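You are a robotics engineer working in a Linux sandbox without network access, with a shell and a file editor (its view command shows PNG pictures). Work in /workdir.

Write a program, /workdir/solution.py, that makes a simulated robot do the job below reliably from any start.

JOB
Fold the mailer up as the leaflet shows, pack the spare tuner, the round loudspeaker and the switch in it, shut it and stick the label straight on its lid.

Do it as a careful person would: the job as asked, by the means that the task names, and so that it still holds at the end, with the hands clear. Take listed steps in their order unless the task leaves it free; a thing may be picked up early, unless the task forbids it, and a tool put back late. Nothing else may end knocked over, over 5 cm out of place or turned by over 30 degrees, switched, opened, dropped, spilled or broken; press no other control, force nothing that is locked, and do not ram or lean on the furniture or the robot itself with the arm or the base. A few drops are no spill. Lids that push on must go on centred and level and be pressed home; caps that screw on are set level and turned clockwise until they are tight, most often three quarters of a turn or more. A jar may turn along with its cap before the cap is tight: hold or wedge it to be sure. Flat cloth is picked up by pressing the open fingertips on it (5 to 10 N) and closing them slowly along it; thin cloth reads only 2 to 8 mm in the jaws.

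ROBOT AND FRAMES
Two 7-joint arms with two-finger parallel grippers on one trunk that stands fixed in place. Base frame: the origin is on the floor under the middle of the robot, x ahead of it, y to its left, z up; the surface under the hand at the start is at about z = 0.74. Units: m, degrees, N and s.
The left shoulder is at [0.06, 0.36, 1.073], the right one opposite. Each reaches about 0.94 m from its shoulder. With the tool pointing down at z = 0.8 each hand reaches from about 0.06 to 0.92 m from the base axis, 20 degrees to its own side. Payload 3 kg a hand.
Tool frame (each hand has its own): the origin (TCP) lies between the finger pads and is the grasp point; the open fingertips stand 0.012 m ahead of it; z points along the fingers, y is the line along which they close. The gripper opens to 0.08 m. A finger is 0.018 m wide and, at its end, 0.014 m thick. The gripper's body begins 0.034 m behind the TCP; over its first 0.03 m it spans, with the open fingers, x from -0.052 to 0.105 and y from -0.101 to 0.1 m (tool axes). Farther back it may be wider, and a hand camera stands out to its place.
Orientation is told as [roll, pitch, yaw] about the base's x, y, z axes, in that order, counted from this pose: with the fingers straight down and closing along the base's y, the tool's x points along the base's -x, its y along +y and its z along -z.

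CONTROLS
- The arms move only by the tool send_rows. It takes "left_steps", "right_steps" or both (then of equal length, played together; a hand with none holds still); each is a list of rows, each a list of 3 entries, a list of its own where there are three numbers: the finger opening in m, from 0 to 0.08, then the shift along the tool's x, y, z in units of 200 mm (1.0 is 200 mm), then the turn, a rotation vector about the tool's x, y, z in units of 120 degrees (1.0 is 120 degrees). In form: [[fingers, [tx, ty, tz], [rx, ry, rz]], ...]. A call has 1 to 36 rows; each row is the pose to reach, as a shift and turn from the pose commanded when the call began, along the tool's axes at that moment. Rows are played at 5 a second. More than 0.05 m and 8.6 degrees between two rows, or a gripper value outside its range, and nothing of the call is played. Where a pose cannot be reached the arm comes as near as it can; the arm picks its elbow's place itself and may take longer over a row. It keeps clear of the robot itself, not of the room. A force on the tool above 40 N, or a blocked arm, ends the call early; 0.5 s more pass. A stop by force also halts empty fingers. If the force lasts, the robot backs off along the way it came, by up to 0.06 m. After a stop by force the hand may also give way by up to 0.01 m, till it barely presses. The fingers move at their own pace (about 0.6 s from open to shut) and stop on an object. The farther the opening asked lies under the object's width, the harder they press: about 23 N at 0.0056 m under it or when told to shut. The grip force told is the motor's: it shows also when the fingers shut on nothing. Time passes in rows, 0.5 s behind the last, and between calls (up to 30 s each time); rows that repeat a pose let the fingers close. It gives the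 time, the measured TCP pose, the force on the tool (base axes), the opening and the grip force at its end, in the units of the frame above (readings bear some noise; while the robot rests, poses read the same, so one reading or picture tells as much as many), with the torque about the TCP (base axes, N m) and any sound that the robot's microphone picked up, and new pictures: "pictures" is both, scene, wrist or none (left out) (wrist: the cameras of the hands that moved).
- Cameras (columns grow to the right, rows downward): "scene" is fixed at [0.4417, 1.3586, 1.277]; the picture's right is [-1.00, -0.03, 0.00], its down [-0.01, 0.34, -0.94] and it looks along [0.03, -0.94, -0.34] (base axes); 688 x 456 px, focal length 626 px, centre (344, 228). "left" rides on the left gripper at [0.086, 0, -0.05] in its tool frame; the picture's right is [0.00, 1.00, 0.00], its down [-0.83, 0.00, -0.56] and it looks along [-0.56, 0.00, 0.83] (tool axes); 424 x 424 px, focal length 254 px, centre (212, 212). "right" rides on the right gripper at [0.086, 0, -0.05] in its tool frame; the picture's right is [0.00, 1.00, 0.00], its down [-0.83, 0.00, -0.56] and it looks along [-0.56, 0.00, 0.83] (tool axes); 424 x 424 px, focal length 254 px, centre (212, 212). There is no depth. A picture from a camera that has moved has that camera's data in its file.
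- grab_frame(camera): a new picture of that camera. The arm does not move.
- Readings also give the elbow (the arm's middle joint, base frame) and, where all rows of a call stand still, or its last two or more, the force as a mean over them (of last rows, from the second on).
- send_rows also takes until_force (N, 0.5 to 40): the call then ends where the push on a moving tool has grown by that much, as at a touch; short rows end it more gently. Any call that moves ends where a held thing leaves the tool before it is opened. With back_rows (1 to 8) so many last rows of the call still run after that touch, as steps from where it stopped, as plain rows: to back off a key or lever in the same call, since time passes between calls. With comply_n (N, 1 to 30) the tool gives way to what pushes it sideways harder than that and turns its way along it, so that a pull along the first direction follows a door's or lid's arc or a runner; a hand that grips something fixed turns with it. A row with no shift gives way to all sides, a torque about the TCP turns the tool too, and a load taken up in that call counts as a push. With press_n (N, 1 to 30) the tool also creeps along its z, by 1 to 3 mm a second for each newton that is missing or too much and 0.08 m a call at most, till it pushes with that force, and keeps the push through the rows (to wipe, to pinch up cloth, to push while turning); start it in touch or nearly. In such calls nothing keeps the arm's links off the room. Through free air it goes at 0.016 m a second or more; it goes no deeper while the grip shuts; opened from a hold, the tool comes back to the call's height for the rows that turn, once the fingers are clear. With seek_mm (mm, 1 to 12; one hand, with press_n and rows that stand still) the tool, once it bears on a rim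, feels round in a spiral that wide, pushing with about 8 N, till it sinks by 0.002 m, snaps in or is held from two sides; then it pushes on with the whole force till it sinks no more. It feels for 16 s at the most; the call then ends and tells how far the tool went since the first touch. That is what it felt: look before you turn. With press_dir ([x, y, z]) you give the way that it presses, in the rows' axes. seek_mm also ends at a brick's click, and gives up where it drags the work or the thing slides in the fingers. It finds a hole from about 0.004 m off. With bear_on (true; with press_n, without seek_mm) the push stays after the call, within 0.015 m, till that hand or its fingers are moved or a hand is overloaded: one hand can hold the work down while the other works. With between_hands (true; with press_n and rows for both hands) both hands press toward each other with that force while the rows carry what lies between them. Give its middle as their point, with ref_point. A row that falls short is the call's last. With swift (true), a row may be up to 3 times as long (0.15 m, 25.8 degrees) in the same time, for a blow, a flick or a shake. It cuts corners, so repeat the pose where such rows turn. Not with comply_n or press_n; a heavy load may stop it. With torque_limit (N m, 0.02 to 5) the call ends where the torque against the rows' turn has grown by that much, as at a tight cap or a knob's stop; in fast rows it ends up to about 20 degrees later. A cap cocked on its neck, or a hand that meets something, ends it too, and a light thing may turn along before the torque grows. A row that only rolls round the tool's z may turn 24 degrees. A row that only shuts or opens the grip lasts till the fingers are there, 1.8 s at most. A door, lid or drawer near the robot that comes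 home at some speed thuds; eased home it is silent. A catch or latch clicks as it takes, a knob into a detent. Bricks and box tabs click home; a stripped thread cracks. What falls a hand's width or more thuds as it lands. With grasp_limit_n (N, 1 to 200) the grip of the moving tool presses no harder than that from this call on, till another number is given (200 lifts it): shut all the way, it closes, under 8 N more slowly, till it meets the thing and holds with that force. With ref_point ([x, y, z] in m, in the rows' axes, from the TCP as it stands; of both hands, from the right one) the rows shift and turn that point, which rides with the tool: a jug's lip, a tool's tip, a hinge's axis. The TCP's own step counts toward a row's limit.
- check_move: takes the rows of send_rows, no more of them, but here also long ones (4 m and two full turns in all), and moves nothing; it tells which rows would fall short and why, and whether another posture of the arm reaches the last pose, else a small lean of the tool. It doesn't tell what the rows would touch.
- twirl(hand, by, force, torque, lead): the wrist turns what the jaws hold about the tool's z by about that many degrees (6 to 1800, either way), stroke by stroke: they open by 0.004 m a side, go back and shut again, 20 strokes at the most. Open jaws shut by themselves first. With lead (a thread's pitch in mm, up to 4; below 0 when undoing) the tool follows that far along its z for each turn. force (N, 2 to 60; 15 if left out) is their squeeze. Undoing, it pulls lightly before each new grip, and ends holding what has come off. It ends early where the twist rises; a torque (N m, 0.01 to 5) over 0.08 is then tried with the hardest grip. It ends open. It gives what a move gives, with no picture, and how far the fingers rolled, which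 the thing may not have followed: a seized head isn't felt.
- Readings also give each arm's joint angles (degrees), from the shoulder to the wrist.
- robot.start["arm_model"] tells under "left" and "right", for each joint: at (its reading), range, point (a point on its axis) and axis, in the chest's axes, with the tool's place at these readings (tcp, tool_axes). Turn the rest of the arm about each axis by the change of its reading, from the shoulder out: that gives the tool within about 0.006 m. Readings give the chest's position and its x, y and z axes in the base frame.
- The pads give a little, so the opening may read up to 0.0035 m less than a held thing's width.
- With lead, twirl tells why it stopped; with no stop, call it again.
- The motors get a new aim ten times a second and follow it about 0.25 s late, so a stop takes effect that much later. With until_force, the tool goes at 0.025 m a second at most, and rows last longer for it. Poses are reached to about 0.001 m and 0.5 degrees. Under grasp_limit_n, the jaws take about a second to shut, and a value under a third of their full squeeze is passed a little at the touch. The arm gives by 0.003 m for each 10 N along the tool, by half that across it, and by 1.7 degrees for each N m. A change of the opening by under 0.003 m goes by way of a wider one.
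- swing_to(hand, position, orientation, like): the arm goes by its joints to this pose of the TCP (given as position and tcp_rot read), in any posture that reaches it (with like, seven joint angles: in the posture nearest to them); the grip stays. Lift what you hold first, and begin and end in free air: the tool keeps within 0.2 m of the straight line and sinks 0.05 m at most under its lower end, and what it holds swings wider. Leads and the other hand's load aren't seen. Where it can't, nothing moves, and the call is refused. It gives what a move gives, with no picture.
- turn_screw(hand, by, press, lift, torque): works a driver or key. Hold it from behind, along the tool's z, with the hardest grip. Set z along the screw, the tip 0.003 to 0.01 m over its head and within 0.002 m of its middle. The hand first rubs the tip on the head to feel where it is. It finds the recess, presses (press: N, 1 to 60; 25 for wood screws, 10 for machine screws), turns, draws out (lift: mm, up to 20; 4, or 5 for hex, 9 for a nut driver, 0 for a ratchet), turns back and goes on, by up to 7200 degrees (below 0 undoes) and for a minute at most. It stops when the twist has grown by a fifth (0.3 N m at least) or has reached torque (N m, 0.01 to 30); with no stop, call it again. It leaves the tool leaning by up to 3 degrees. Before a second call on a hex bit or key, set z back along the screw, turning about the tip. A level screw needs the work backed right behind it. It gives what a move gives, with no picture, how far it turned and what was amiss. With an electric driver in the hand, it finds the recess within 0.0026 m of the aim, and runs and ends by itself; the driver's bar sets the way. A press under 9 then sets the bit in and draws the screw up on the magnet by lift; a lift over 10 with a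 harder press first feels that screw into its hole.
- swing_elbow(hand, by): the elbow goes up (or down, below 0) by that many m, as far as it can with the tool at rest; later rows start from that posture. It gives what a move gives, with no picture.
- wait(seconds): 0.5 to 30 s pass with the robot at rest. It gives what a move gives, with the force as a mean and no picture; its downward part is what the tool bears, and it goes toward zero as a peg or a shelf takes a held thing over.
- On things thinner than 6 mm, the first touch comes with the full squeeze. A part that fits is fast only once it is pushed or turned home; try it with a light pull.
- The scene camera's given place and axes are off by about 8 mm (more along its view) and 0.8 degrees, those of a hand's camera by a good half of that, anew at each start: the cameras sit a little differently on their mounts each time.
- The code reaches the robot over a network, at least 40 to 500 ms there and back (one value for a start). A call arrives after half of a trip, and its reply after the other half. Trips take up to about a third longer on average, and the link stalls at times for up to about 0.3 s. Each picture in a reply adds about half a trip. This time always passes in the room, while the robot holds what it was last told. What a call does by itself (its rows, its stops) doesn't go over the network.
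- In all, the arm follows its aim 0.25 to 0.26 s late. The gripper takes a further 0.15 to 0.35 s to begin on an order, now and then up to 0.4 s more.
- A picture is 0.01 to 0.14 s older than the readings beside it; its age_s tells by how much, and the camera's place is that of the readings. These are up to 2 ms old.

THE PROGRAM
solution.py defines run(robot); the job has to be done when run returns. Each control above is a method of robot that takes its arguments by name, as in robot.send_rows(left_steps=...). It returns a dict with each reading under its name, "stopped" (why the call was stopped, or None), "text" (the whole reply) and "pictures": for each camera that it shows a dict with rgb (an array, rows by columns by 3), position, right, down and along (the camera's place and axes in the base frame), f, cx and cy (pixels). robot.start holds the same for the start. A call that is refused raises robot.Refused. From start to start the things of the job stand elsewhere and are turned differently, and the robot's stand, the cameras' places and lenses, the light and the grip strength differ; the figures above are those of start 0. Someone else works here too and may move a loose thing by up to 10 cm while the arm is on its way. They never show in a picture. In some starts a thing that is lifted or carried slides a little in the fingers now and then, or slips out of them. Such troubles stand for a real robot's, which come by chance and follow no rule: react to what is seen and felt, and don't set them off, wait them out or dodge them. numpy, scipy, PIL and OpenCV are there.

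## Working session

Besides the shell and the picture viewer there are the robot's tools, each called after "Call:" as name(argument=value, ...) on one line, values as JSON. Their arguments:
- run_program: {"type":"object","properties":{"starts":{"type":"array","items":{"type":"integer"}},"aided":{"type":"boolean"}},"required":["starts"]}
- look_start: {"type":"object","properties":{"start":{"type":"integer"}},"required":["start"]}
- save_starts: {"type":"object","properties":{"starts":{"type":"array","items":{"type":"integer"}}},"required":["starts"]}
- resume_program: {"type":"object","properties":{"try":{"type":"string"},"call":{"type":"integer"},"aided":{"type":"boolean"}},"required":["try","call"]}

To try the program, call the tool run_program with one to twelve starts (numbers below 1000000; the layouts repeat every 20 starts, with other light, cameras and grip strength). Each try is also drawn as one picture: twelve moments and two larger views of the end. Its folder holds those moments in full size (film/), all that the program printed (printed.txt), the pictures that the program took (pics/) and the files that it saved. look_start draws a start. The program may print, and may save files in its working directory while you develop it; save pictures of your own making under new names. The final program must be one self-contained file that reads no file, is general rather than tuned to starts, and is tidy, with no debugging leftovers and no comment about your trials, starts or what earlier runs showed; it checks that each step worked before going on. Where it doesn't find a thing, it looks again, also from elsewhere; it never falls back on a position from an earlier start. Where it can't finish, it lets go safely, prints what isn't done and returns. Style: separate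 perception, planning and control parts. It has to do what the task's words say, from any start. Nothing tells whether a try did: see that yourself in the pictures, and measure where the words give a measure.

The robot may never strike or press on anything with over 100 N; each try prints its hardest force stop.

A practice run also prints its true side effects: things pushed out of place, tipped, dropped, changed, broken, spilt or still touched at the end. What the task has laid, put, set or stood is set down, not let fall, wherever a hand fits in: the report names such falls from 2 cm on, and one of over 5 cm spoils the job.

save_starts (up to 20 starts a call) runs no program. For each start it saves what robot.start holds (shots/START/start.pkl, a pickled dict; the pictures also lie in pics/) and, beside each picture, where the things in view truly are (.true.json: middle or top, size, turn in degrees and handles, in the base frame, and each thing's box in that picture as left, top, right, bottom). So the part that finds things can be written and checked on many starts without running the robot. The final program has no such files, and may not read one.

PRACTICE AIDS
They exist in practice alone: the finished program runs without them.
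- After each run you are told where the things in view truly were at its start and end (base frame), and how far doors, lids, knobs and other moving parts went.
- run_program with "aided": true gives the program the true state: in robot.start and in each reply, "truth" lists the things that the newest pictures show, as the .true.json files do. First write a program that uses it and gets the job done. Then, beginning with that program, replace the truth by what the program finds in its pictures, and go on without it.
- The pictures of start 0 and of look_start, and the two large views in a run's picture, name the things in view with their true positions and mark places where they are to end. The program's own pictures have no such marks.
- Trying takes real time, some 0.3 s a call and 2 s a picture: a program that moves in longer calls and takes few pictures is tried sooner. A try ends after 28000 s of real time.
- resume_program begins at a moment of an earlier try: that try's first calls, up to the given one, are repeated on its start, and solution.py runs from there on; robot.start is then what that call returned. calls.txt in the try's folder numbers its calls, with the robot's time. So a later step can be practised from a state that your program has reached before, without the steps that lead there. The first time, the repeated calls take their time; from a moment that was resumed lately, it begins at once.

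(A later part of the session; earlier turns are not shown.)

```bash
cd /workdir; ls runs | tail -8; wc -l src/*.py; cat dev/final.py; cat src/main.py
```

```text
089_start23
089_start24
089_start28
089_start32
090_start20
090_start27
090_start38
090_start39
   125 src/ctl.py
   229 src/geom.py
    14 src/main.py
   291 src/percep.py
   533 src/plan.py
   852 src/steps.py
  2044 total
import re,ast,collections
HEAD='''"""Folds the mailer, packs the tuner, the loudspeaker and the switch, shuts the lid and sticks the label on it.

The hand cameras find things by fitting their outlines. Folded card springs back, so every crease is bent past its
angle and held for a while. For each fold one hand drags the mailer to where both arms have room, and holds it while
the other hand works. Each step is checked by sight, touch or sound, and is done again if it didn't work.

Lengths are in mm, angles in degrees and forces in N. A pose is [x, y, z, azimuth, pitch, roll, grip].
"""
'''
def bar(t): return '\n\n# '+'-'*118+'\n# '+t+'\n# '+'-'*118+'\n\n'
DROP=re.compile(r"\s*(log\(|self\.(report|planned|located|part_seen|part_left|label_report)\(|self\.worst =|if 'short' in reply|views = \[self.picture\(hand\)\]; seen)")
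def part(n):
    s=open(f'/workdir/src/{n}.py').read().replace('Refused as refusal:','Refused:')
    return '\n'.join(l for l in s.split('\n') if not DROP.match(l)).strip('\n')+'\n'
def sec(t,s): return bar(t)+('\n' if s.startswith(('class ','def ')) else '')+s
imports,geom=part('geom').split('\nTABLE =',1)
geom,shapes=('TABLE ='+geom).split('\n\n# The blank lies',1)
src=(HEAD+imports+sec('Geometry',geom)[1:]+sec('The things: their shapes, and the colours in which they stand out','# The blank lies'+shapes)
     +sec('Perception',part('percep'))+sec('Planning',part('plan'))+sec('Control',part('ctl'))+sec('The job',part('steps'))+'\n\n'+part('main'))
tree=ast.parse(src); open('/workdir/solution.py','w').write(src)
words=collections.Counter(re.findall(r'[A-Za-z_]\w*',src))
defined={n.name for n in ast.walk(tree) if isinstance(n,(ast.FunctionDef,ast.ClassDef))}|{n.id for n in ast.walk(tree) if isinstance(n,ast.Name) and isinstance(n.ctx,ast.Store)}|{n.attr for n in ast.walk(tree) if isinstance(n,ast.Attribute) and isinstance(n.ctx,ast.Store)}
print('once:',[n for n in defined if words[n]==1 and n not in('run','__init__')])
for f in ast.walk(tree):
    if isinstance(f,ast.FunctionDef):
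        loads={n.id for n in ast.walk(f) if isinstance(n,ast.Name) and isinstance(n.ctx,ast.Load)}
        st={n.id for n in ast.walk(f) if isinstance(n,ast.Name) and isinstance(n.ctx,ast.Store)}|{a.arg for a in f.args.args}
        if st-loads-{'_','self'}: print('unused in',f.name,st-loads-{'_','self'})
import builtins
known=set(dir(builtins))|defined|{a.arg for n in ast.walk(tree) if isinstance(n,ast.arguments) for a in n.args+[x for x in(n.vararg,n.kwarg) if x]}|{(a.asname or a.name) for n in ast.walk(tree) if isinstance(n,(ast.Import,ast.ImportFrom)) for a in n.names}|{n.name for n in ast.walk(tree) if isinstance(n,ast.ExceptHandler)}
print('unknown:',{n.id for n in ast.walk(tree) if isinstance(n,ast.Name)}-known, {n.attr for n in ast.walk(tree) if isinstance(n,ast.Attribute) and isinstance(n.value,ast.Name) and n.value.id=='self'}-defined)
print(src.count('\n'),'lines; long:',[k+1 for k,l in enumerate(src.split('\n')) if len(l)>128])


def run(robot):
    job = Job(robot)
    steps = job.steps()
    try:
        job.survey()
        while steps:
            job.attempt(*steps[0])
            del steps[0]
    except (Trouble, robot.Refused) as trouble:
        print(f'stopped, as {trouble}; not done:', ', '.join(title for title, *_ in steps))
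    finally:
        job.retreat()
```

```bash
cd /workdir; sed -n 1,420p src/steps.py
```

```text
class Worker:
    """Moves the hands in the mailer's frame, drags the mailer about and takes pictures."""

    def __init__(self, robot):
        self.arms = Arms(robot)
        self.models = {hand: ArmModel(robot.start, hand) for hand in HANDS}
        self.mounts = {hand: np.zeros(len(MOUNT_SPREAD)) for hand in HANDS}
        self.room = Room(min(-460, 1000 * robot.start['right_elbow'][1] - 130))
        self.box, self.angles = Frame((450, 0, TABLE), -90), {}
        self.failed_at, self.tried = [], []

    def here(self, hand):
        return self.box.local(self.arms.aim[hand])

    def force(self, hand):
        return self.box.axes.T @ self.arms.force(hand)

    def go(self, paths, **options):
        """Move along paths given in the mailer's frame."""
        stopped = self.arms.move({hand: self.box.place(path) for hand, path in paths.items()}, **options)
        if stopped:
            raise Trouble(stopped)

    def shift(self, hand, x=0.0, y=0.0, z=0.0, grip=None, **options):
        self.go({hand: shifted(self.here(hand), x, y, z, grip)}, **options)

    def rise(self, hand):
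        """Draw the hand straight up, as far as the arm can; set upright where it can't otherwise."""
        for lean in (1, 0):
            aim = self.arms.aim[hand]
            if aim[2] > TABLE + HIGH - 1 or not self.arms.move({hand: raised(aim, TABLE + HIGH) * (1, 1, 1, 1, lean, lean, 1)}):
                return
        if self.here(hand)[2] < 120:
            raise Trouble(f'the {hand} hand is stuck')

    def withdraw(self):
        """Draw both hands up; the higher one goes first, and out of the other's way."""
        first, second = sorted(HANDS, key=lambda hand: -self.arms.aim[hand][2])
        if self.here(second)[2] < HIGH - 1:
            self.park(first)
            self.rise(second)

    def outline(self, hand):
        return self.models[hand].outline(self.arms.joints(hand))

    def postures(self, hand, poses):
        return self.models[hand].postures(poses, self.outline(OTHER[hand]), self.room)

    def sweeps_clear(self, hand, joints):
        """Whether the joints can go straight to these angles: with the tool neither sinking nor straying, and clear of all."""
        track = np.linspace(self.arms.joints(hand), joints, 20)
        balls, tool = self.models[hand].outline(track), self.models[hand].forward(track)[0][:, 7]
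        astray = np.linalg.norm(tool[:, None] - np.linspace(tool[0], tool[-1], 20), axis=2).min(1).max()
        card = np.linalg.norm(balls[:, :, None] - self.box.to_base(card_points(self.angles)), axis=3).min(2) - 10
        gaps = (np.minimum(self.room.clearance(balls), card) - BALLS).min(1)
        return (astray < 180 and tool[:, 2].min() > tool[[0, -1], 2].min() - 42
                and gaps.min() > min(35, gaps[0] - 10, gaps[-1] - 10))

    def swing(self, hand, pose, joints, splits=3):
        """Swing to a pose of the base frame, by postures in between where the way isn't clear; tell whether it came there."""
        if (splits < 2 or self.sweeps_clear(hand, joints)) and self.arms.swing(hand, pose, joints):
            return True
        log('   split', hand, splits)
        return (splits > 0 and self.swing(hand, *self.models[hand].halfway(self.arms.joints(hand), joints), splits - 1)
                and self.swing(hand, pose, joints, splits - 1))

    def glide(self, hand, poses):
        """Go in a line to the first of these poses, if the arm can follow them all so; tell whether it came there."""
        poses = shifted(poses, grip=self.arms.aim[hand][6])
        log('   glide', hand)
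        return self.arms.can_follow(hand, poses) and not self.arms.move({hand: poses[0]})

    def travel(self, hand, pose, joints):
        if not (self.swing(hand, pose, joints) or self.glide(hand, [pose])):
            raise Trouble(f'the {hand} arm finds no way')

    def hover(self, hand, path, later=(), partner=None, laden=False):
        """Go high above the path's start, in a posture that can follow it and leaves room for the partner's path."""
        self.rise(hand)
        poses = from_above(self.box.place([*path, *later]))
        ways = self.postures(hand, poses)
        if laden:  # With a load the arm won't swing by way of a tilt, so it keeps its posture if it can.
            kept = self.models[hand].postures([self.arms.aim[hand], *poses], None, self.room, self.arms.joints(hand))
            log('   kept %.1f best %.1f' % (kept[0][0], ways[0][0]))
            if kept[0][0] < ways[0][0] + REPOSTURE and self.glide(hand, poses):
                return
        if partner is not None:
            other, work = self.models[OTHER[hand]], from_above(partner)
            ways = [(strain + other.postures(work, self.models[hand].outline(joints[-1]), self.room)[0][0], joints)
                    for strain, joints in ways]
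            ways.sort(key=lambda way: way[0])
        self.planned(hand, ways[0][1][0], ways[0][0])
        for joints in (joints for strain, joints in ways if strain < ways[0][0] + 25):
            if self.swing(hand, poses[0], joints[0]) and self.arms.can_follow(hand, poses[1:len(path) + 1]):
                return
        if not self.glide(hand, poses[:len(path) + 1]):
            raise Trouble(f'the {hand} arm cannot follow its path from any posture')

    def enter(self, hand, path, later=(), partner=None):
        self.hover(hand, path, later, partner)
        self.go({hand: [shifted(path[0], z=25), path[0]]})

    def reach(self, options, later=(), **demands):
        """Go above the first of these paths, each a hand and poses of the base frame, that its arm can follow."""
        for k, (hand, path) in enumerate(options):
            model, whole = self.models[hand], from_above([*path, *map(self.box.place, later)])
            self.park(OTHER[hand], model.outline(model.postures(whole, None, self.room)[0][1][::3]))
            with suppress(Trouble):
                self.hover(hand, self.box.local(path), later, **demands)
                return k
        raise Trouble('no hand reaches it')

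    def pair_up(self, ways):
        """In the easiest of these ways, one hand holds the blank down; tell the other hand and the start of its path."""
        costs = share_out(self.room, self.models, self.box, ways)
        for _ in range(5):
            self.tried.append(min(costs, key=lambda way: costs[way] + 3 * self.tried.count(way) * (1 + costs[way] / 5)))
            holder, (hold, path) = self.tried[-1][0], ways[self.tried[-1][1]]
            try:
                self.park(OTHER[holder])
                self.enter(holder, [shifted(hold, z=6)], partner=self.box.place(path))
                self.enter(OTHER[holder], path)
            except Trouble:
                self.withdraw()
                continue
            self.press(holder, hold, 24)
            return OTHER[holder], path[0]
        raise Trouble('the hands are in each other\'s way')

    def park(self, hand, beside=None):
        """Draw the hand straight up, then away from the mailer, and from where the other arm is going to be."""
        self.rise(hand)
        away = self.arms.aim[hand][:2] - self.box.origin[:2]
        if beside is None and np.linalg.norm(away) > 335 and SIDE[hand] * away[1] < -150:
            return
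        if beside is not None and gap_between(self.outline(hand), beside, True)[0] > 110:
            return
        other, options = self.outline(OTHER[hand]), []
        other = other if beside is None else np.r_[other, beside]
        points = [self.box.origin + (350 * cos(angle), -SIDE[hand] * 350 * sin(angle), HIGH + 30) for angle in (105, 90, 120, 70)]
        for point in (*points, vec(300, -SIDE[hand] * 430, 1200), vec(550, -SIDE[hand] * 430, 1250)):
            pose = np.r_[point, wrist_middle(hand, point) - 45 * SIDE[hand], 0, 0, 80]
            strain, joints = self.models[hand].postures([pose], other, self.room)[0]
            if beside is not None:
                strain += np.exp((110 - gap_between(self.models[hand].outline(joints), beside, True)[0]) / 25)
            options.append((strain, pose, joints[0]))
            if strain < 1:
                break
        self.travel(hand, *min(options, key=lambda option: option[0])[1:])

    def sight(self, hand, target, distance, posture):
        """Take a picture of a point from about this posture; from farther back where the arm would strain."""
        back = np.r_[SHOULDER[hand] - target[:2], 0]
        axis, options = np.cross((0, 0, 1), back) / np.linalg.norm(back), []
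        for lean, swing in ((0, 0), (12, 0), (0, 30), (0, -30), (24, 0), (12, 30), (12, -30), (-12, 0), (24, 30), (24, -30)):
            pose = swung(view_pose(target, distance, posture + vec(swing, 0, 0)), target, axis, lean)
            strain, joints = self.postures(hand, [pose])[0]
            options.append((strain + 0.3 * len(options), pose, joints[0]))
            if strain < 1.5:
                break
        self.rise(hand)
        self.travel(hand, *min(options, key=lambda option: option[0])[1:])
        return self.picture(hand)

    def picture(self, hand):
        if self.arms.aim[hand][6] < 80:
            self.shift(hand, grip=80, rest=2)
        self.arms.wait(0.5)
        return View(self.arms.look(hand), self.mounts[hand])

    def press(self, hand, pose, newtons=20.0):
        """Set the fingertips down from just above, and lower them till they bear with this force."""
        self.go({hand: shifted(pose, z=-newtons / 5)}, speed=7, rest=2)
        for _ in range(4):
            missing = newtons - self.force(hand)[2]
            if abs(missing) < 0.8 + newtons / 8:
                break
            self.shift(hand, z=-np.clip(0.35 * missing, -3, 4), speed=7, rest=2)
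        self.report('pressed', hand)

    def take_wall(self, hand, hold, work, thickness=CARD):
        """Grip a wall, and drag the mailer to where there is room for the work that follows."""
        goal = best_place(self.room, self.models, self.box, self.angles, work, self.failed_at)
        load = np.r_[card_points(self.angles), hand_points([hold])]
        frames = self.room.drag_path(load, self.box, goal)
        partner = goal.place(work[0][OTHER[hand]]) if OTHER[hand] in work[0] else None
        self.park(OTHER[hand])
        later = [*[frame.place(hold) for frame in frames], *goal.place(work[0].get(hand, [hold]))]
        self.grip_wall(hand, hold, thickness, self.box.local(later), partner)
        self.go({hand: self.box.local([frame.place(self.here(hand)) for frame in frames])}, speed=80, spin=20)
        self.box = goal
        self.check_grip(hand, thickness - 2, thickness + 3, 'the wall')
        self.report('dragged', hand)

    def grip_wall(self, hand, hold, thickness=CARD, then=(), partner=None):
        path = [shifted(hold, z=35), hold, *then]
        self.enter(hand, path, [raised(path[-1], HIGH - 60), path[-1]], partner)
        self.go({hand: hold}, speed=80)
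        self.shift(hand, grip=0, rest=3)
        self.report('gripped', hand)
        self.check_grip(hand, thickness - 2, thickness + 3, 'the wall')

    def check_grip(self, hand, least, most, what):
        if not least < self.arms.opening(hand) < most:
            raise Trouble(f'the {hand} hand does not hold {what}')

    def let_go(self, hand):
        self.shift(hand, grip=40, rest=2)
        self.shift(hand, y=-8, z=60)

    def retreat(self):
        """Let go of whatever the hands hold or bear on, and draw them up."""
        for hand in HANDS:
            aim = self.arms.aim[hand]
            if aim[6] == 0 and self.arms.opening(hand) > 16:
                self.arms.move({hand: np.r_[aim[:2], TABLE + 18, aim[3:]]}, until_force=4)
            if aim[2] < TABLE + HIGH - 1:
                self.arms.move({hand: shifted(self.arms.aim[hand], z=2, grip=max(aim[6], 56))}, rest=2, grasp_limit_n=200)
        with suppress(Trouble):
            self.withdraw()


class Job(Worker):
    """The steps of the job, each with the look that checks it."""

    def __init__(self, robot):
        super().__init__(robot)
        self.board = self.label = None
        self.loose, self.carried, self.covered = list(PARTS), None, 0

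    def survey(self):
        """Find what is on the table; what isn't seen well is looked for from other places too."""
        wide = []
        for x, y in ((0, 0), (-70, -110), (60, 60)):
            wide += [self.sight('left', vec(500 + x, 300 + y, TABLE), 520, (180, -10, 0)),
                     self.sight('right', vec(470 + x, -400 - y, TABLE), 500, (180, -10, 20))]
            self.room.wall_y = table_edge(wide, 1, span(-900, -380, 4), span(380, 700, 10))
            self.box = find_blank(wide).frame
            if close := self.calibrate():
                things = find_board(wide), find_label(wide), find_leaflet(wide)
                self.furnish(*(thing.frame for thing in things), table_edge(wide + close, 0, span(190, 420, 4), span(-400, 500, 10)))
                log('   things', [round(agreement(wide, thing, tolerance=3), 2) for thing in things])
                if min(agreement(wide, thing, tolerance=3) for thing in things) > 0.3:
                    return
        if not close:
            raise Trouble('the flat mailer is not to be made out')

    def calibrate(self):
        """Measure where the flat blank lies, and set both cameras right by it; tell the views, if they show it."""
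        views = []
        for hand in HANDS:
            self.park(OTHER[hand])
            for distance, posture in ((420, (180, -18, 0)), (400, (180 + 90 * SIDE[hand], -8, 0)), (420, (0, -22, 0))):
                views.append(self.sight(hand, self.box.to_base((0, 40, 0)), distance, posture))
        blank = fit(views, find_blank(views[::3]), calibrate=True, radii=(9, 6, 4, 3, 2, 2))
        self.box = blank.frame
        log('   things blank', [round(agreement([view], blank), 2) for view in views])
        return views if min(agreement([view], blank) for view in views) > 0.5 else None

    def furnish(self, board, label, leaflet, edge):
        self.board, self.label, self.room.leaflet, self.room.edge_x = board, label, leaflet, max(edge, STAND_X)
        self.room.add('board', board, 75, 120, BOARD.thickness)
        self.room.add('parts', board, 38, 105, 28)
        self.room.add('feeder', label.moved(y=50.6), 60, 59, FEEDER.thickness)
        self.room.add('label', label, LABEL_X, LABEL_Y, FEEDER.thickness)

    def locate(self, hand, doubtful=()):
        """Measure where the mailer stands, and how the doubtful creases are bent."""
        for hand, distance in ((hand, 400), (OTHER[hand], 470), (hand, 540)):
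            try:
                self.park(OTHER[hand])
                views = [self.sight(hand, self.box.to_base((0, 30, 20)), distance, posture)
                         for posture in ((180, 5, 0), (180 + 90 * SIDE[hand], 5, 0))]
            except Trouble:
                continue
            mailer = find_mailer(views, Thing(MAILER, self.box, self.angles), doubtful)
            self.located(views, mailer)
            if agreement(views, mailer) > 0.55:
                self.box = mailer.frame
                self.angles.update({name: mailer.angles.get(name, 0.0) for name in (*doubtful, 'back wall')})
                return
        raise Trouble('the mailer is not to be made out')

    def feel_rim(self, hand, newtons, steps):
        """Step towards the lid till the fingers push with this force; tell whether they do."""
        for _ in range(steps):
            self.report('edge', hand)
            missing = newtons + self.force(hand)[1]
            if missing < 1.5:
                return True
            self.shift(hand, y=min(0.45 * missing, 3.5), speed=5, rest=2)
        return False

    def prise_front_wall(self):
        """Bring the fingertips, just over the table, against the wall's rim, and lift it by friction."""
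        def poses(stages, y=0.0, z=0.0):
            return {hand: [shifted(prise_pose(*stage, start[0], start[3]), y=y, z=z) for stage in stages]}

        hand, start = self.pair_up(prise_ways())
        lag = 0.0
        for _ in range(3):
            self.go(poses([(0, 60)], lag, 1.4), speed=10, rest=2)
            for _ in range(2):
                self.shift(hand, y=3.5, z=TABLE + TIP + 0.7 - self.arms.pose(hand)[2], speed=5, rest=2)
            if not self.feel_rim(hand, 17.5, 10):
                raise Trouble('the fingers find no hold on the front wall')
            rim = self.box.local(self.arms.pose(hand))[1] + FINGER_X
            radius, lag = rim + 54.5 - self.here(hand)[1] - FINGER_X, rim + 54.5 + BASE_Y
            self.go(poses([(angle, radius + angle / 15) for angle in span(3, 48, 4.5)], lag), speed=40)
            self.report('prised', hand)
            lifted = np.linalg.norm(self.force(hand)) > 3
            self.go(poses([(38, 53), (28, 57), (17, 62)], lag), speed=40)
            if lifted:
                break
        self.go({hand: shifted(self.here(hand), y=-4, z=40), OTHER[hand]: shifted(self.here(OTHER[hand]), z=50)}, speed=60)
        self.angles['front wall'] = 16

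    def raise_front_wall(self):
        """Push the wall well over, and hold it there till its crease has set."""
        hand, start = self.pair_up(sweep_ways())
        sweep = wall_sweep(start[0], start[3])
        self.go({hand: sweep[0]}, speed=20, rest=2)
        if self.angles['front wall'] < 30:
            self.feel_rim(hand, 5, 5)
        sweep = shifted(sweep, y=self.here(hand)[1] - sweep[0, 1])
        self.go({hand: sweep}, speed=60, rest=2)
        self.report('over', hand)
        self.arms.wait(30)
        self.go({hand: sweep[:6:-1]}, speed=60)
        self.go({hand: shifted(self.here(hand), y=-3, z=70), OTHER[hand]: shifted(self.here(OTHER[hand]), z=110)}, speed=60)
        self.angles['front wall'] = 82

    def raise_back_wall(self):
        """Lift the base to start the crease, then sweep wall, lid and tuck flap over by their far rim."""
        def carried(angle):
            return make_pose(arc_point((-72, BASE_Y), (0, -1), angle, 2 * BASE_Y, 0), (180, 0, angle / 4), 0, (0, 0, 40.5))

        def push(angle, gap=0.0):
            return push_pose((10, BASE_Y), vec(0, 1), BACK_CHAIN, angle, (-90, -25, 0), 50, gap, 12)

        hinge_hold, flap_hold = press_pose(68, 76, (83, 14, 15), 0), press_pose(-192, 0, (180, 5, 0), 50)
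        tilt, sweep = [carried(angle) for angle in span(0, 45, 5)], [push(angle) for angle in span(12, 146, 5)]
        if self.angles.get('back wall', 0) < 12:
            self.take_wall('left', front_hold('left', 72, 0), [{'left': tilt[::3], 'right': [hinge_hold]},
                                                               {'left': [flap_hold], 'right': [push(12, 25), *sweep[::3]]}])
            self.enter('right', [shifted(hinge_hold, z=6)])
            self.press('right', hinge_hold)
            self.go({'left': tilt}, speed=60, rest=2)
            self.report('base up', 'left')
            self.arms.wait(10)
            self.go({'left': tilt[:4:-1]}, speed=60, rest=2)
            self.shift('right', z=70)
            self.go({'left': tilt[4::-1]}, speed=60, rest=2)
            self.angles['back wall'] = 19
            self.shift('left', grip=80, rest=4)
            self.shift('left', y=6, z=60)
            self.report('let go', 'left', 'scene')
        self.park('right')
        self.enter('left', [shifted(flap_hold, z=40), shifted(flap_hold, z=6)], partner=self.box.place(sweep[::3]))
        self.go({'left': shifted(flap_hold, z=6)}, speed=25)
        self.press('left', flap_hold)
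        self.enter('right', [push(12, 25), *sweep[::3]])
        self.go({'right': sweep[:5]}, speed=30, rest=2)
        self.report('30', 'right')
        self.go({'right': sweep[5:]}, speed=100, rest=2)
        self.report('146', 'right')
        self.arms.wait(30)
        self.go({'right': sweep[:11:-1]}, speed=100, rest=2)
        self.shift('right', y=15, z=20)
        self.angles['back wall'] = 74

    def fold_ears(self, side):
        anchor = OTHER[side]
        hold, paths = front_hold(anchor, 72, 15), {}
        for wall, gap, aside in (('front', 10, 0), ('back', 16, 35)):
            start = ear_pose(wall, 0, gap)
            paths[wall] = on_side(side, [shifted(start, x=aside, z=45), shifted(start, x=aside), start,
                                         *[ear_pose(wall, angle) for angle in span(0, 160, 8)]])
        self.take_wall(anchor, hold, [{anchor: [hold], side: path[1::3]} for path in paths.values()])
        self.shift(anchor, z=-2, speed=10)
        for wall, path in paths.items():
            self.enter(side, path)
            self.go({side: path[1:]}, speed=70, rest=2)
            self.report(wall + ' 160', side + ' ' + anchor)
            self.arms.wait(8)
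            back = [ear_pose(wall, angle, 2) for angle in span(160, 75, 10)]
            self.go({side: on_side(side, [*back, ear_pose(wall, 75, 25)])}, speed=70)
            self.angles[f'{side} {wall} ear'] = 95
        self.let_go(anchor)

    def close_side(self, side):
        """Tilt the box to start the crease, raise the outer wall, roll the inner one over the ears and lock it."""
        anchor = OTHER[side]
        hold, anchor_hold = front_hold(side, 62, -14), front_hold(anchor, 72 if side == 'right' else 66, 24)
        tilt = on_side(side, [shifted(rolled(front_hold('right', 62, -14), angle), z=1, grip=0) for angle in span(0, 52, 6)])
        rise = on_side(side, [flap_pose(18, 12), *[flap_pose(angle) for angle in span(18, 90, 8)]])
        reach = [*rise[::2], on_side(side, roll_pose(120, 50))]
        upright = [back_wall_pose(68, 25), *[back_wall_pose(angle) for angle in span(68, 90, 5)]]
        work = [{side: tilt[::3]}, {anchor: [anchor_hold], side: reach},
                {side: [reach[-1], on_side(side, pinch_pose(24))], anchor: upright[::3]}]
        self.take_wall(side, hold, work if side == 'right' else work[:2])
        if self.angles.get(side + ' outer wall', 0) < 16:
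            self.go({side: tilt}, speed=60, spin=20, rest=2)
            self.report('tilted', side)
            self.arms.wait(10)
            self.go({side: [*tilt[::-1], shifted(hold, grip=0)]}, speed=60, spin=20, rest=2)
            self.angles[side + ' outer wall'] = 24
        self.let_go(side)
        self.park(side)
        self.grip_wall(anchor, anchor_hold, partner=self.box.place(reach))
        self.shift(anchor, z=-3, speed=10)
        self.enter(side, reach, later=[on_side(side, pinch_pose(24))])
        self.go({side: rise[1:]}, speed=60, rest=2)
        self.report('90', side + ' ' + anchor, 'scene')
        self.roll(side, [(10, 12), (25, 30), (40, 45), (55, 60), (70, 70), (85, 70)])
        self.arms.wait(6)
        self.roll(side, [(95, 70), (105, 66), (112, 50), (125, 44), (132, 40)])
        if side == 'right':
```

```bash
cd /workdir; sed -n 420,852p src/steps.py
```

```text
        if side == 'right':
            self.arms.wait(4)
            self.roll(side, [(125, 44), (113, 49)])
        self.let_go(anchor)
        if side == 'right':
            self.enter(anchor, upright)
            self.go({anchor: upright[1:]}, speed=40, rest=2)
        else:
            self.park(anchor)
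        self.lock(side)
        if side == 'right':
            self.shift(anchor, y=40, z=20)
        self.angles.update({side + ' outer wall': 90, side + ' wall top': 90, side + ' inner wall': 90, 'back wall': 86,
                            'front wall': 88, side + ' front ear': 90, side + ' back ear': 90})

    def roll(self, side, stages, pitch=0.0):
        self.go({side: on_side(side, [roll_pose(*stage, pitch) for stage in stages])}, speed=40, rest=2)
        self.report(stages[-1], side + ' ' + OTHER[side])

    def lock(self, side):
        """Pinch the rolled wall flat, and slide down on it till its tabs click into the floor."""
        def pinch(z, **options):
            self.go({side: on_side(side, pinch_pose(z))}, speed=12, rest=4, **options)
            self.report(('pinch', z, self.arms.clicks), side)

        self.roll(side, [(135, 40), (143, 34)], 4)
        for grips in ((31, 28), (24, 20), (16, 12)):
            path = [make_pose((BASE_X + 2, -2, 41), (-90, 4, 12), grip, (0, -grip / 2, -7)) for grip in grips]
            self.go({side: on_side(side, path)}, speed=8, spin=15, rest=3)
            self.report(grips, side)
        pinch(32, grasp_limit_n=16)
        pinch(29, grasp_limit_n=5)
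        depth = 24.0
        for _ in range(9):
            pinch(depth)
            if self.arms.clicks >= 2:
                break
            depth -= np.clip(0.35 * (34 - self.force(side)[2]), -1, 3)
        locked = self.arms.clicks > 0
        self.shift(side, z=4, speed=12)
        self.shift(side, grip=24 if locked else 70, rest=3, grasp_limit_n=200)
        self.shift(side, z=60)

    def seat_side(self, side):
        """Press on top of the side wall till both of its tabs have clicked home."""
        spots = [on_side(side, press_pose(BASE_X - 6, y, (-90, 0, 0), 0, WALL + CARD + 1)) for y in (-14, 12, -32)]
        self.park(OTHER[side])
        self.enter(side, shifted(np.array(spots), z=6))
        for spot, newtons in zip(spots, (24, 30, 30)):
            self.go({side: [raised(self.here(side), spot[2] + 6), shifted(spot, z=6)]}, speed=60)
            self.press(side, spot, newtons)
            self.arms.wait(10)
            self.report('held', side)
            if self.arms.clicks >= 2:
                break
        self.shift(side, z=40)
        log('   clicks', self.arms.clicks)
        self.arms.clicks = 0

    def level(self, points):
        """How high the ground is at these places; not a number where no loose part can lie."""
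        on_board = (np.abs(self.board.to_local(points)[:, :2]) < (75, 120)).all(1)
        in_mailer = (np.abs(self.box.to_local(points)[:, :2]) < (BASE_X, BASE_Y)).all(1)
        near = np.minimum(*(np.linalg.norm(points - frame.origin, axis=1) for frame in (self.box, self.board))) < 300
        free = near & ~in_mailer & (points[:, 0] > self.room.edge_x) & (self.room.clearance(points + (0, 0, 60)) > 15)
        return np.where(on_board | free, TABLE + BOARD.thickness * on_board, np.nan)

    def find_parts(self):
        """The loose parts on the board; failing that, one round the mailer or the board, seen from afar and from near."""
        def look(names, middle, reach, pitch):
            views = [self.sight('left', middle, 340, (azimuth, pitch, 0)) for azimuth in (180, 90)]
            return {name: part for name in names if (part := find_part(views, name, middle, reach, self.level))}

        parts = look(self.loose, self.board.origin, 190, -10)
        for place in (*self.box.to_base([(-240, -20, 0), (150, -20, 0), (-200, 180, 0), (0, 130, 0)]), self.board.origin):
            if parts:
                break
            with suppress(Trouble):
                view = self.sight('left', np.r_[min(place[0], 640), place[1:]], 470, (180, -12, 0))
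                for name in self.loose:
                    if not parts and (hint := spot_part([view], name, place, 320, self.level)):
                        parts = look([name], hint.frame.origin, 24, -18)
        if not parts:
            raise Trouble('not to be seen: ' + ', '.join(self.loose))
        return parts

    def make_room(self, point):
        """Drag the mailer away from a point that a hand has to reach down to, and to where parts can be carried in."""
        hand = 'right' if self.box.to_local(point)[0] < 0 else 'left'
        hold = side_hold(hand)
        self.room.add('reach', Frame(point, self.box.yaw), 160, 130, 40)
        try:
            self.take_wall(hand, hold, [{hand: [hold]}, {'left': WAY_IN}], SIDE_WALL)
        finally:
            del self.room.blocks['reach']
        self.leave_side_wall(hand)
        self.park('right')

    def pack(self):
        """Pack the part that is nearest to the mailer, so that it isn't carried over another, and see that it lies there."""
        self.park('right')
        if not (self.carried and self.fuller()):
            parts, gate = self.find_parts(), self.box.place(WAY_IN)[0, :3]
            names = sorted(parts, key=lambda name: np.linalg.norm(parts[name].frame.origin - gate))
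            self.carried = names[len(self.failed_at) // 2 % len(names)]
            part = parts[self.carried]
            cramped = stage_strain(self.room, self.models, {'left': self.box.place(WAY_IN)}) > 5
            if cramped or in_the_way(self.box, part.frame.origin):
                self.make_room(part.frame.origin)
            self.set_down(self.carried, *self.pick_up(self.carried, part))
            self.part_left(self.carried)
            self.locate('left')
            if not self.fuller():
                raise Trouble(f'the {self.carried} is not seen in the mailer')
        self.loose.remove(self.carried)
        self.carried = None

    def look_inside(self):
        self.park('right')
        return covered_spots(self.sight('left', self.box.origin, 350, (self.box.yaw - 90, -15, 0)), self.box)

    def fuller(self):
        """Whether more of the mailer's floor is covered than at the last look."""
        before, self.covered = self.covered, len(self.look_inside())
        log('   covered', before, self.covered)
        return self.covered > before + 350

    def clear_sides(self):
        """With a light touch on its top, draw in a part that lies where a wing of the lid comes down."""
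        for _ in range(3):
            spots = self.look_inside()
            sides = [side for side in (-1, 1) if np.sum(side * spots[:, 0] > 67) > 40]
            log('   spots', np.percentile(spots[:, 0], (0.5, 99.5)), np.percentile(spots[:, 1], 0.5), sides)
            if not sides:
                return
            spot = press_pose(52 * sides[0], -14, (-90, 0, 0), 0, 14)
            self.enter('left', [shifted(spot, z=45)], [spot])
            self.arms.move({'left': self.box.place(spot)}, until_force=2)
            for _ in range(3):
                self.shift('left', z=0.3 * (self.force('left')[2] - 2.5), speed=10, rest=2)
            self.report('touch', 'left')
            self.shift('left', x=-7 * sides[0], speed=10, rest=2)
            self.report('drawn', 'left')
            self.shift('left', z=70, speed=60)
            self.locate('left')

    def set_down(self, name, hand, carry):
        """Carry the part into the mailer, and feel for a spot where it reaches the floor; failing that, take it back."""
        self.go({hand: carry[1:-1]})
        for tried, (x, y) in enumerate(((0, 0), (0, -6), (0, 8), (-6, 0), (6, 0), (0, -12), (0, 16), (0, 0))):
            self.check_grip(hand, 16, 64, 'the ' + name)
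            place = shifted(carry[-1], x, y)
            self.go({hand: raised(place, self.here(hand)[2])}, speed=25)
            self.arms.move({hand: self.box.place(place)}, until_force=4, rest=1)
            self.report('down', hand)
            if self.here(hand)[2] < place[2] + 8 + 2.5 * tried:
                self.shift(hand, grip=self.arms.opening(hand) + 6, rest=3)
                self.shift(hand, z=90, speed=80)
                return
            self.shift(hand, z=8, speed=40)
        self.go({hand: carry[-2:0:-1]})
        raise Trouble(f'the {name} does not go down into the mailer')

    def pick_up(self, name, part):
        """Grip the part in the way that suits the arms best; tell the hand, and the path on which to carry it."""
        grips = part_grips(self.room, self.models, name, part, self.box)
        paths = [(hand, self.box.place(carry_path(hand, name, grip, part, self.box))) for hand, grip in grips]
        chosen = self.reach(paths)
        hand, grip = grips[chosen]
        self.go({hand: self.box.local(paths[chosen][1][0])})
        part = confirm_part([self.picture(hand)], name, part)
        if not part:
            raise Trouble(f'the {name} has moved')
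        self.part_seen(name, part)
        path = carry_path(hand, name, grip, part, self.box)
        self.go({hand: path[1]})
        self.go({hand: path[2]}, speed=25, rest=1, until_force=6)
        self.shift(hand, grip=0, rest=3)
        self.report('held', hand)
        self.check_grip(hand, 16, 64, 'the ' + name)
        return hand, shifted(path[2:], grip=0)

    def fold_wing(self, side):
        anchor = OTHER[side]
        self.room.blocks.pop('parts', None)
        hold = side_hold(anchor)
        path = on_side(side, [shifted(wing_pose(0, 14), x=20), wing_pose(0, 14), *[wing_pose(angle) for angle in span(0, 160, 8)]])
        self.take_wall(anchor, hold, [{anchor: [hold], side: path[::3]}], SIDE_WALL)
        self.shift(anchor, z=-2, speed=10)
        self.enter(side, path)
        self.go({side: path[1:]}, speed=70, rest=2)
        self.report('160', side + ' ' + anchor)
        self.arms.wait(8)
        self.go({side: on_side(side, [*[wing_pose(angle, 2) for angle in span(160, 80, 10)], wing_pose(80, 30)])}, speed=70)
        self.shift(side, x=30 * SIDE[side])
        self.leave_side_wall(anchor)
        self.angles[side + ' lid wing'] = 95

    def leave_side_wall(self, hand):
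        self.shift(hand, grip=30, rest=2)
        self.shift(hand, y=-20, z=50)

    def crease_tuck(self):
        """Start the tuck flap's crease, at a place that has room for shutting and labelling too."""
        hold, path = side_hold('left'), [fork_pose(angle, 6) for angle in span(0, 80, 8)]
        work = [{'left': [hold], 'right': path[::3]}, {'left': [lid_pose(36, 8), lid_pose(90)]},
                {'right': [tuck_pose(*stage) for stage in (TUCK_ALONE + TUCK_GUIDED)[::2]]}]
        layer, _, swing = label_grips(self.room, self.models, self.label, Frame((480, 0, TABLE), -90))[0]
        self.take_wall('left', hold, [*work, label_work(layer, swing)], SIDE_WALL)
        self.shift('left', z=-2, speed=10)
        self.enter('right', [shifted(path[0], z=55, grip=40), *path])
        self.go({'right': shifted(path[0], grip=40)}, speed=80)
        self.shift('right', grip=0, rest=3, speed=40)
        self.check_grip('right', 1, 6, 'the tuck flap')
        self.go({'right': path[0]}, rest=3)
        self.go({'right': path}, rest=4)
        self.report('80', 'left right')
        self.go({'right': path[:3:-1]})
        self.go({'right': fork_pose(36, 30)}, rest=2)
        self.shift('right', y=-35, z=48)
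        self.leave_side_wall('left')
        self.angles['tuck flap'] = 31

    def shut(self):
        """One hand bends the tuck flap and steers it behind the front wall; the other brings the lid down."""
        self.park('left')
        self.enter('right', [tuck_pose(*TUCK_ALONE[0], 10), *[tuck_pose(*stage) for stage in TUCK_ALONE + TUCK_GUIDED]],
                   partner=self.box.place([lid_pose(68)]))
        lags = np.linspace(16 if self.failed_at else 0, 0, len(TUCK_ALONE))
        self.shift('right', y=lags[0])
        self.go({'right': [shifted(tuck_pose(*stage), y=lag) for stage, lag in zip(TUCK_ALONE, lags)]}, speed=50, rest=3)
        self.report('alone', 'right', 'scene')
        if self.force('right')[2] < 1:
            raise Trouble('the fingers missed the tuck flap')
        self.enter('left', [lid_pose(36, 8)], later=[lid_pose(42)])
        for part in (TUCK_GUIDED[:3], TUCK_GUIDED[3:5], TUCK_GUIDED[5:]):
            self.go({'right': [tuck_pose(*stage) for stage in part], 'left': [lid_pose(lid) for lid, _ in part]}, speed=40, rest=2)
            self.report(part[-1], 'right left', 'scene')
        self.go({'right': shifted(self.here('right'), y=-12, z=6), 'left': lid_pose(72)}, speed=30, rest=2)
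        self.go({'right': shifted(self.here('right'), y=-30, z=40), 'left': lid_pose(76)}, speed=60)
        for lid in (84, 90, 94):
            self.go({'left': lid_pose(lid)}, speed=20, rest=2)
            self.report(lid, 'left')
        self.arms.wait(10)
        self.shift('left', z=60, speed=30)
        self.angles.update({'back wall': 90, 'lid': 90, 'tuck flap': 90, 'left lid wing': 92, 'right lid wing': 92})

    def press_lid(self):
        """Feel whether the lid is down; one that is caught on something is worked to and fro."""
        spot = press_pose(0, -30, (-90, 0, 0), 40, LID_TOP)
        self.park('right')
        self.enter('left', [shifted(spot, z=35)], [spot])
        self.arms.move({'left': self.box.place(shifted(spot, z=-3))}, until_force=6)
        for x, y in ((0, 0), (6, 0), (-12, 0), (6, -6), (0, 6)) * 2:
            self.shift('left', x, y, np.clip(0.35 * (self.force('left')[2] - 14), -4, 2), speed=20, rest=2)
            self.report('rub', 'left')
            if self.box.local(self.arms.pose('left'))[2] < spot[2] + 5:
                self.shift('left', z=50, speed=30)
                return
        raise Trouble('the lid stays ajar')

    def find_label(self, hand):
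        for distance, posture in ((260, (180, -10, 0)), (420, (180, -10, 0)), (420, (270, -10, 0))):
            views = [self.sight(hand, self.label.origin, distance, posture)]
            label = confirm(views, find_label(views))
            if label:
                return label.frame
        raise Trouble('the label is not to be seen')

    def stick_label(self):
        self.park('left')
        self.label = self.find_label('right')
        hand, slope, swing = self.rehearse(label_grips(self.room, self.models, self.label, self.box))
        path = self.box.local(label_path(slope, swing, self.label))
        self.go({hand: path[:2]})
        views = [self.picture(hand)]; seen = fit(views, Thing(LABEL, self.label), radii=(5, 3, 2, 2)); log('   things label %.2f' % agreement(views, seen, tolerance=3), self.label.to_local(seen.frame.origin))
        self.peel_label(hand, label_approach(slope, swing))
        self.go({hand: shifted(path[-2:], grip=0)}, speed=100)
        for lag in (0, -6, 6):
            with suppress(Trouble):
                self.lay_label(hand, *self.meet_on_lid(hand, swing, lag))
                if self.label_on_lid(OTHER[hand]):
                    return
            self.withdraw()
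        raise Trouble('the label does not stay on the lid')

    def rehearse(self, grips):
        """A peeled label can't be put down: go through the motions first, and tell the grip with which they work."""
        for hand, slope, swing in grips:
            work = label_work(hand, swing)
            take_up = partial(self.reach, [(hand, label_path(slope, swing, self.label))],
                              later=work[hand], partner=self.box.place(work[OTHER[hand]]))
            with suppress(Trouble):
                take_up()
                self.meet_on_lid(hand, swing)
                if np.linalg.norm(self.force(hand)) < 4:
                    self.withdraw()
                    take_up()
                    return hand, slope, swing
            self.withdraw()
            self.locate(hand)
        raise Trouble('no hand reaches the label')

    def meet_on_lid(self, hand, swing, lag=0.0):
        """Trail the label onto the lid, and bring the other hand over it; tell the hands' poses for laying."""
        work = label_work(hand, swing)
        (above, pose), hold = work[hand], shifted(work[OTHER[hand]][0], y=lag)
        self.reach([(hand, self.box.place([above, pose]))], partner=self.box.place([hold]), laden=True)
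        self.go({hand: above}, speed=100)
        self.go({hand: [shifted(pose, y=20, z=24), shifted(pose, y=9, z=7), pose]}, speed=15, rest=2)
        self.label_report('laid', hand, self.box.moved(*LABEL_PLACE.origin))
        self.enter(OTHER[hand], [shifted(hold, y=30, z=25), shifted(hold, z=6)])
        return pose, hold

    def peel_label(self, hand, path):
        """Pinch the label's jutting edge and draw it up; a label that creeps in the jaws for long is pinched anew."""
        path = self.box.local(self.label.place(path))
        self.go({hand: path[:2]})
        self.go({hand: path[2:]}, speed=20, rest=2)
        for _ in range(5):
            for grip in (9, 4, 0):
                self.go({hand: shifted(path[-1], grip=grip)}, speed=10, rest=3)
            self.label_report('gripped', hand)
            if self.pull_free(hand, 4.5):
                self.shift(hand, z=50, until_force=6)
                self.label_report('up', hand)
                return
            self.shift(hand, z=-2, grip=9, rest=3)
        raise Trouble('the label does not come off its liner')

    def pull_free(self, hand, newtons):
        """Keep up a pull that is too light to tip the feeder; tell whether the label has come off."""
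        bottom, felt = self.here(hand)[2], False
        for _ in range(32):
            force = self.force(hand)
            slack = np.linalg.norm(force) < 1.5
            if slack and self.here(hand)[2] > bottom + 8:
                if not felt:
                    raise Trouble('the fingers missed the label')
                return True
            felt = felt or force[2] < -2
            self.shift(hand, *0.25 * (force + (0, 0, newtons)), speed=10)
            self.arms.wait(0.5 if slack else 4)
            self.label_report('pull', hand, None, False)
        return False

    def lay_label(self, hand, pose, hold):
        """The other hand presses the label's far part on, so that the pad comes off its glue."""
        presser = OTHER[hand]
        self.go({presser: shifted(hold, z=6)}, speed=40)
        self.press(presser, hold, 9)
        self.go({hand: shifted(pose, z=2, grip=6)}, speed=20, rest=3)
        self.go({hand: [shifted(pose, y=-back, z=2 + 0.7 * back, grip=6) for back in (1, 2, 4, 8, 16, 25)]}, speed=6, rest=2)
        self.label_report('off', hand, self.box.moved(*LABEL_PLACE.origin))
        self.shift(presser, z=30, speed=40)
        self.shift(hand, y=-20, z=30)
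        self.park(presser)
        self.park(hand)

    def label_on_lid(self, hand):
        """Where the label lies on the lid, if it does."""
        self.park(OTHER[hand])
        place = self.box.moved(*LABEL_PLACE.origin)
        for distance, posture in ((300, (180, -10, 0)), (380, (180 + 90 * SIDE[hand], -10, 0))):
            views = [self.sight(hand, place.origin, distance, posture)]
            label = confirm(views, narrow(views, Thing(LABEL, place), 40, 30, 3))
            if label:
                log('   label at', place.to_local(label.frame.origin), round(label.frame.yaw - place.yaw, 1))
                return label.frame
        return None

    def dab_label(self):
        """Press the label on all over, and measure how straight it lies."""
        hand = 'left' if self.box.origin[1] > 0 else 'right'
        label = self.label_on_lid(hand) or self.box.moved(*LABEL_PLACE.origin)
        spots = self.box.local(label.place([press_pose(x, y, (-90, 0, 0), 0, 0) for y in (21, 0, -21) for x in (0, -26, 26)]))
        self.enter(hand, shifted(spots, z=12))
        for spot in spots:
            self.go({hand: [raised(self.here(hand), spot[2] + 12), shifted(spot, z=12), shifted(spot, z=3)]}, speed=60)
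            self.press(hand, spot, 11)
        self.shift(hand, z=40, speed=40)
        self.label_report('dabbed', hand, self.box.moved(*LABEL_PLACE.origin))
        label = self.label_on_lid(hand)
        if not label:
            raise Trouble('the label is not seen on the lid')
        if abs(skew := wrap(label.yaw - self.box.yaw)) > 4:
            print(f'not done: the label sticks {abs(skew):.0f} degrees askew')

    def attempt(self, title, action, goal, looker):
        """Do a step and look at the result, till the creases named in the goal stand within their bounds."""
        self.failed_at, self.tried, look = [], [], goal is not None
        goal = goal or {}
        for _ in range(6):
            trouble = None
            try:
                action()
                self.withdraw()
            except (Trouble, self.arms.robot.Refused) as error:
                trouble = error
                log('TROUBLE', error, self.arms.joints('left'), self.arms.joints('right'))
                self.retreat()
            if look or trouble:
                self.locate(looker, goal)
            wrong = [name for name, (low, high) in goal.items() if not low < self.angles[name] < high]
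            if not wrong and not trouble:
                return
            print(f'{title}: {trouble or "not as it should be: " + ", ".join(wrong)}')
            if goal and not wrong:
                return
            self.failed_at.append(self.box)
        raise Trouble('six attempts failed')

    def steps(self):
        """Per step: its title, its action, the bounds of the crease angles after it, and the hand that looks at them."""
        steps = [('start the front crease', self.prise_front_wall, {'front wall': (10, 110)}, 'left'),
                 ('raise the front wall', self.raise_front_wall, {'front wall': (68, 110)}, 'left'),
                 ('raise the back wall', self.raise_back_wall, {'back wall': (66, 100)}, 'left')]
        for side in ('right', 'left'):
            goal = {f'{side} {wall} ear': (65, 135) for wall in ('front', 'back')}
            steps.append((f'fold the {side} ears', partial(self.fold_ears, side), goal, 'right'))
        for side in ('right', 'left'):
            steps.append((f'close the {side} side', partial(self.close_side, side), {side + ' outer wall': (78, 102)}, 'left'))
            steps.append((f'press the {side} side home', partial(self.seat_side, side), None, 'left'))
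        steps.append(('press the right side down again', partial(self.seat_side, 'right'), {}, 'left'))
        steps += [(f'pack the {which} part', self.pack, None, 'left') for which in ('first', 'second', 'third')]
        steps.append(('clear the sides for the wings', self.clear_sides, None, 'left'))
        steps += [(f'fold the {side} wing', partial(self.fold_wing, side), {side + ' lid wing': (70, 125)}, 'left')
                  for side in HANDS]
        return steps + [('crease the tuck flap', self.crease_tuck, {}, 'right'),
                        ('shut the lid', self.shut, {'lid': (72, 105)}, 'right'),
                        ('press the lid home', self.press_lid, {}, 'right'),
                        ('stick the label on', self.stick_label, None, 'right'),
                        ('press the label down', self.dab_label, None, 'right')]
```

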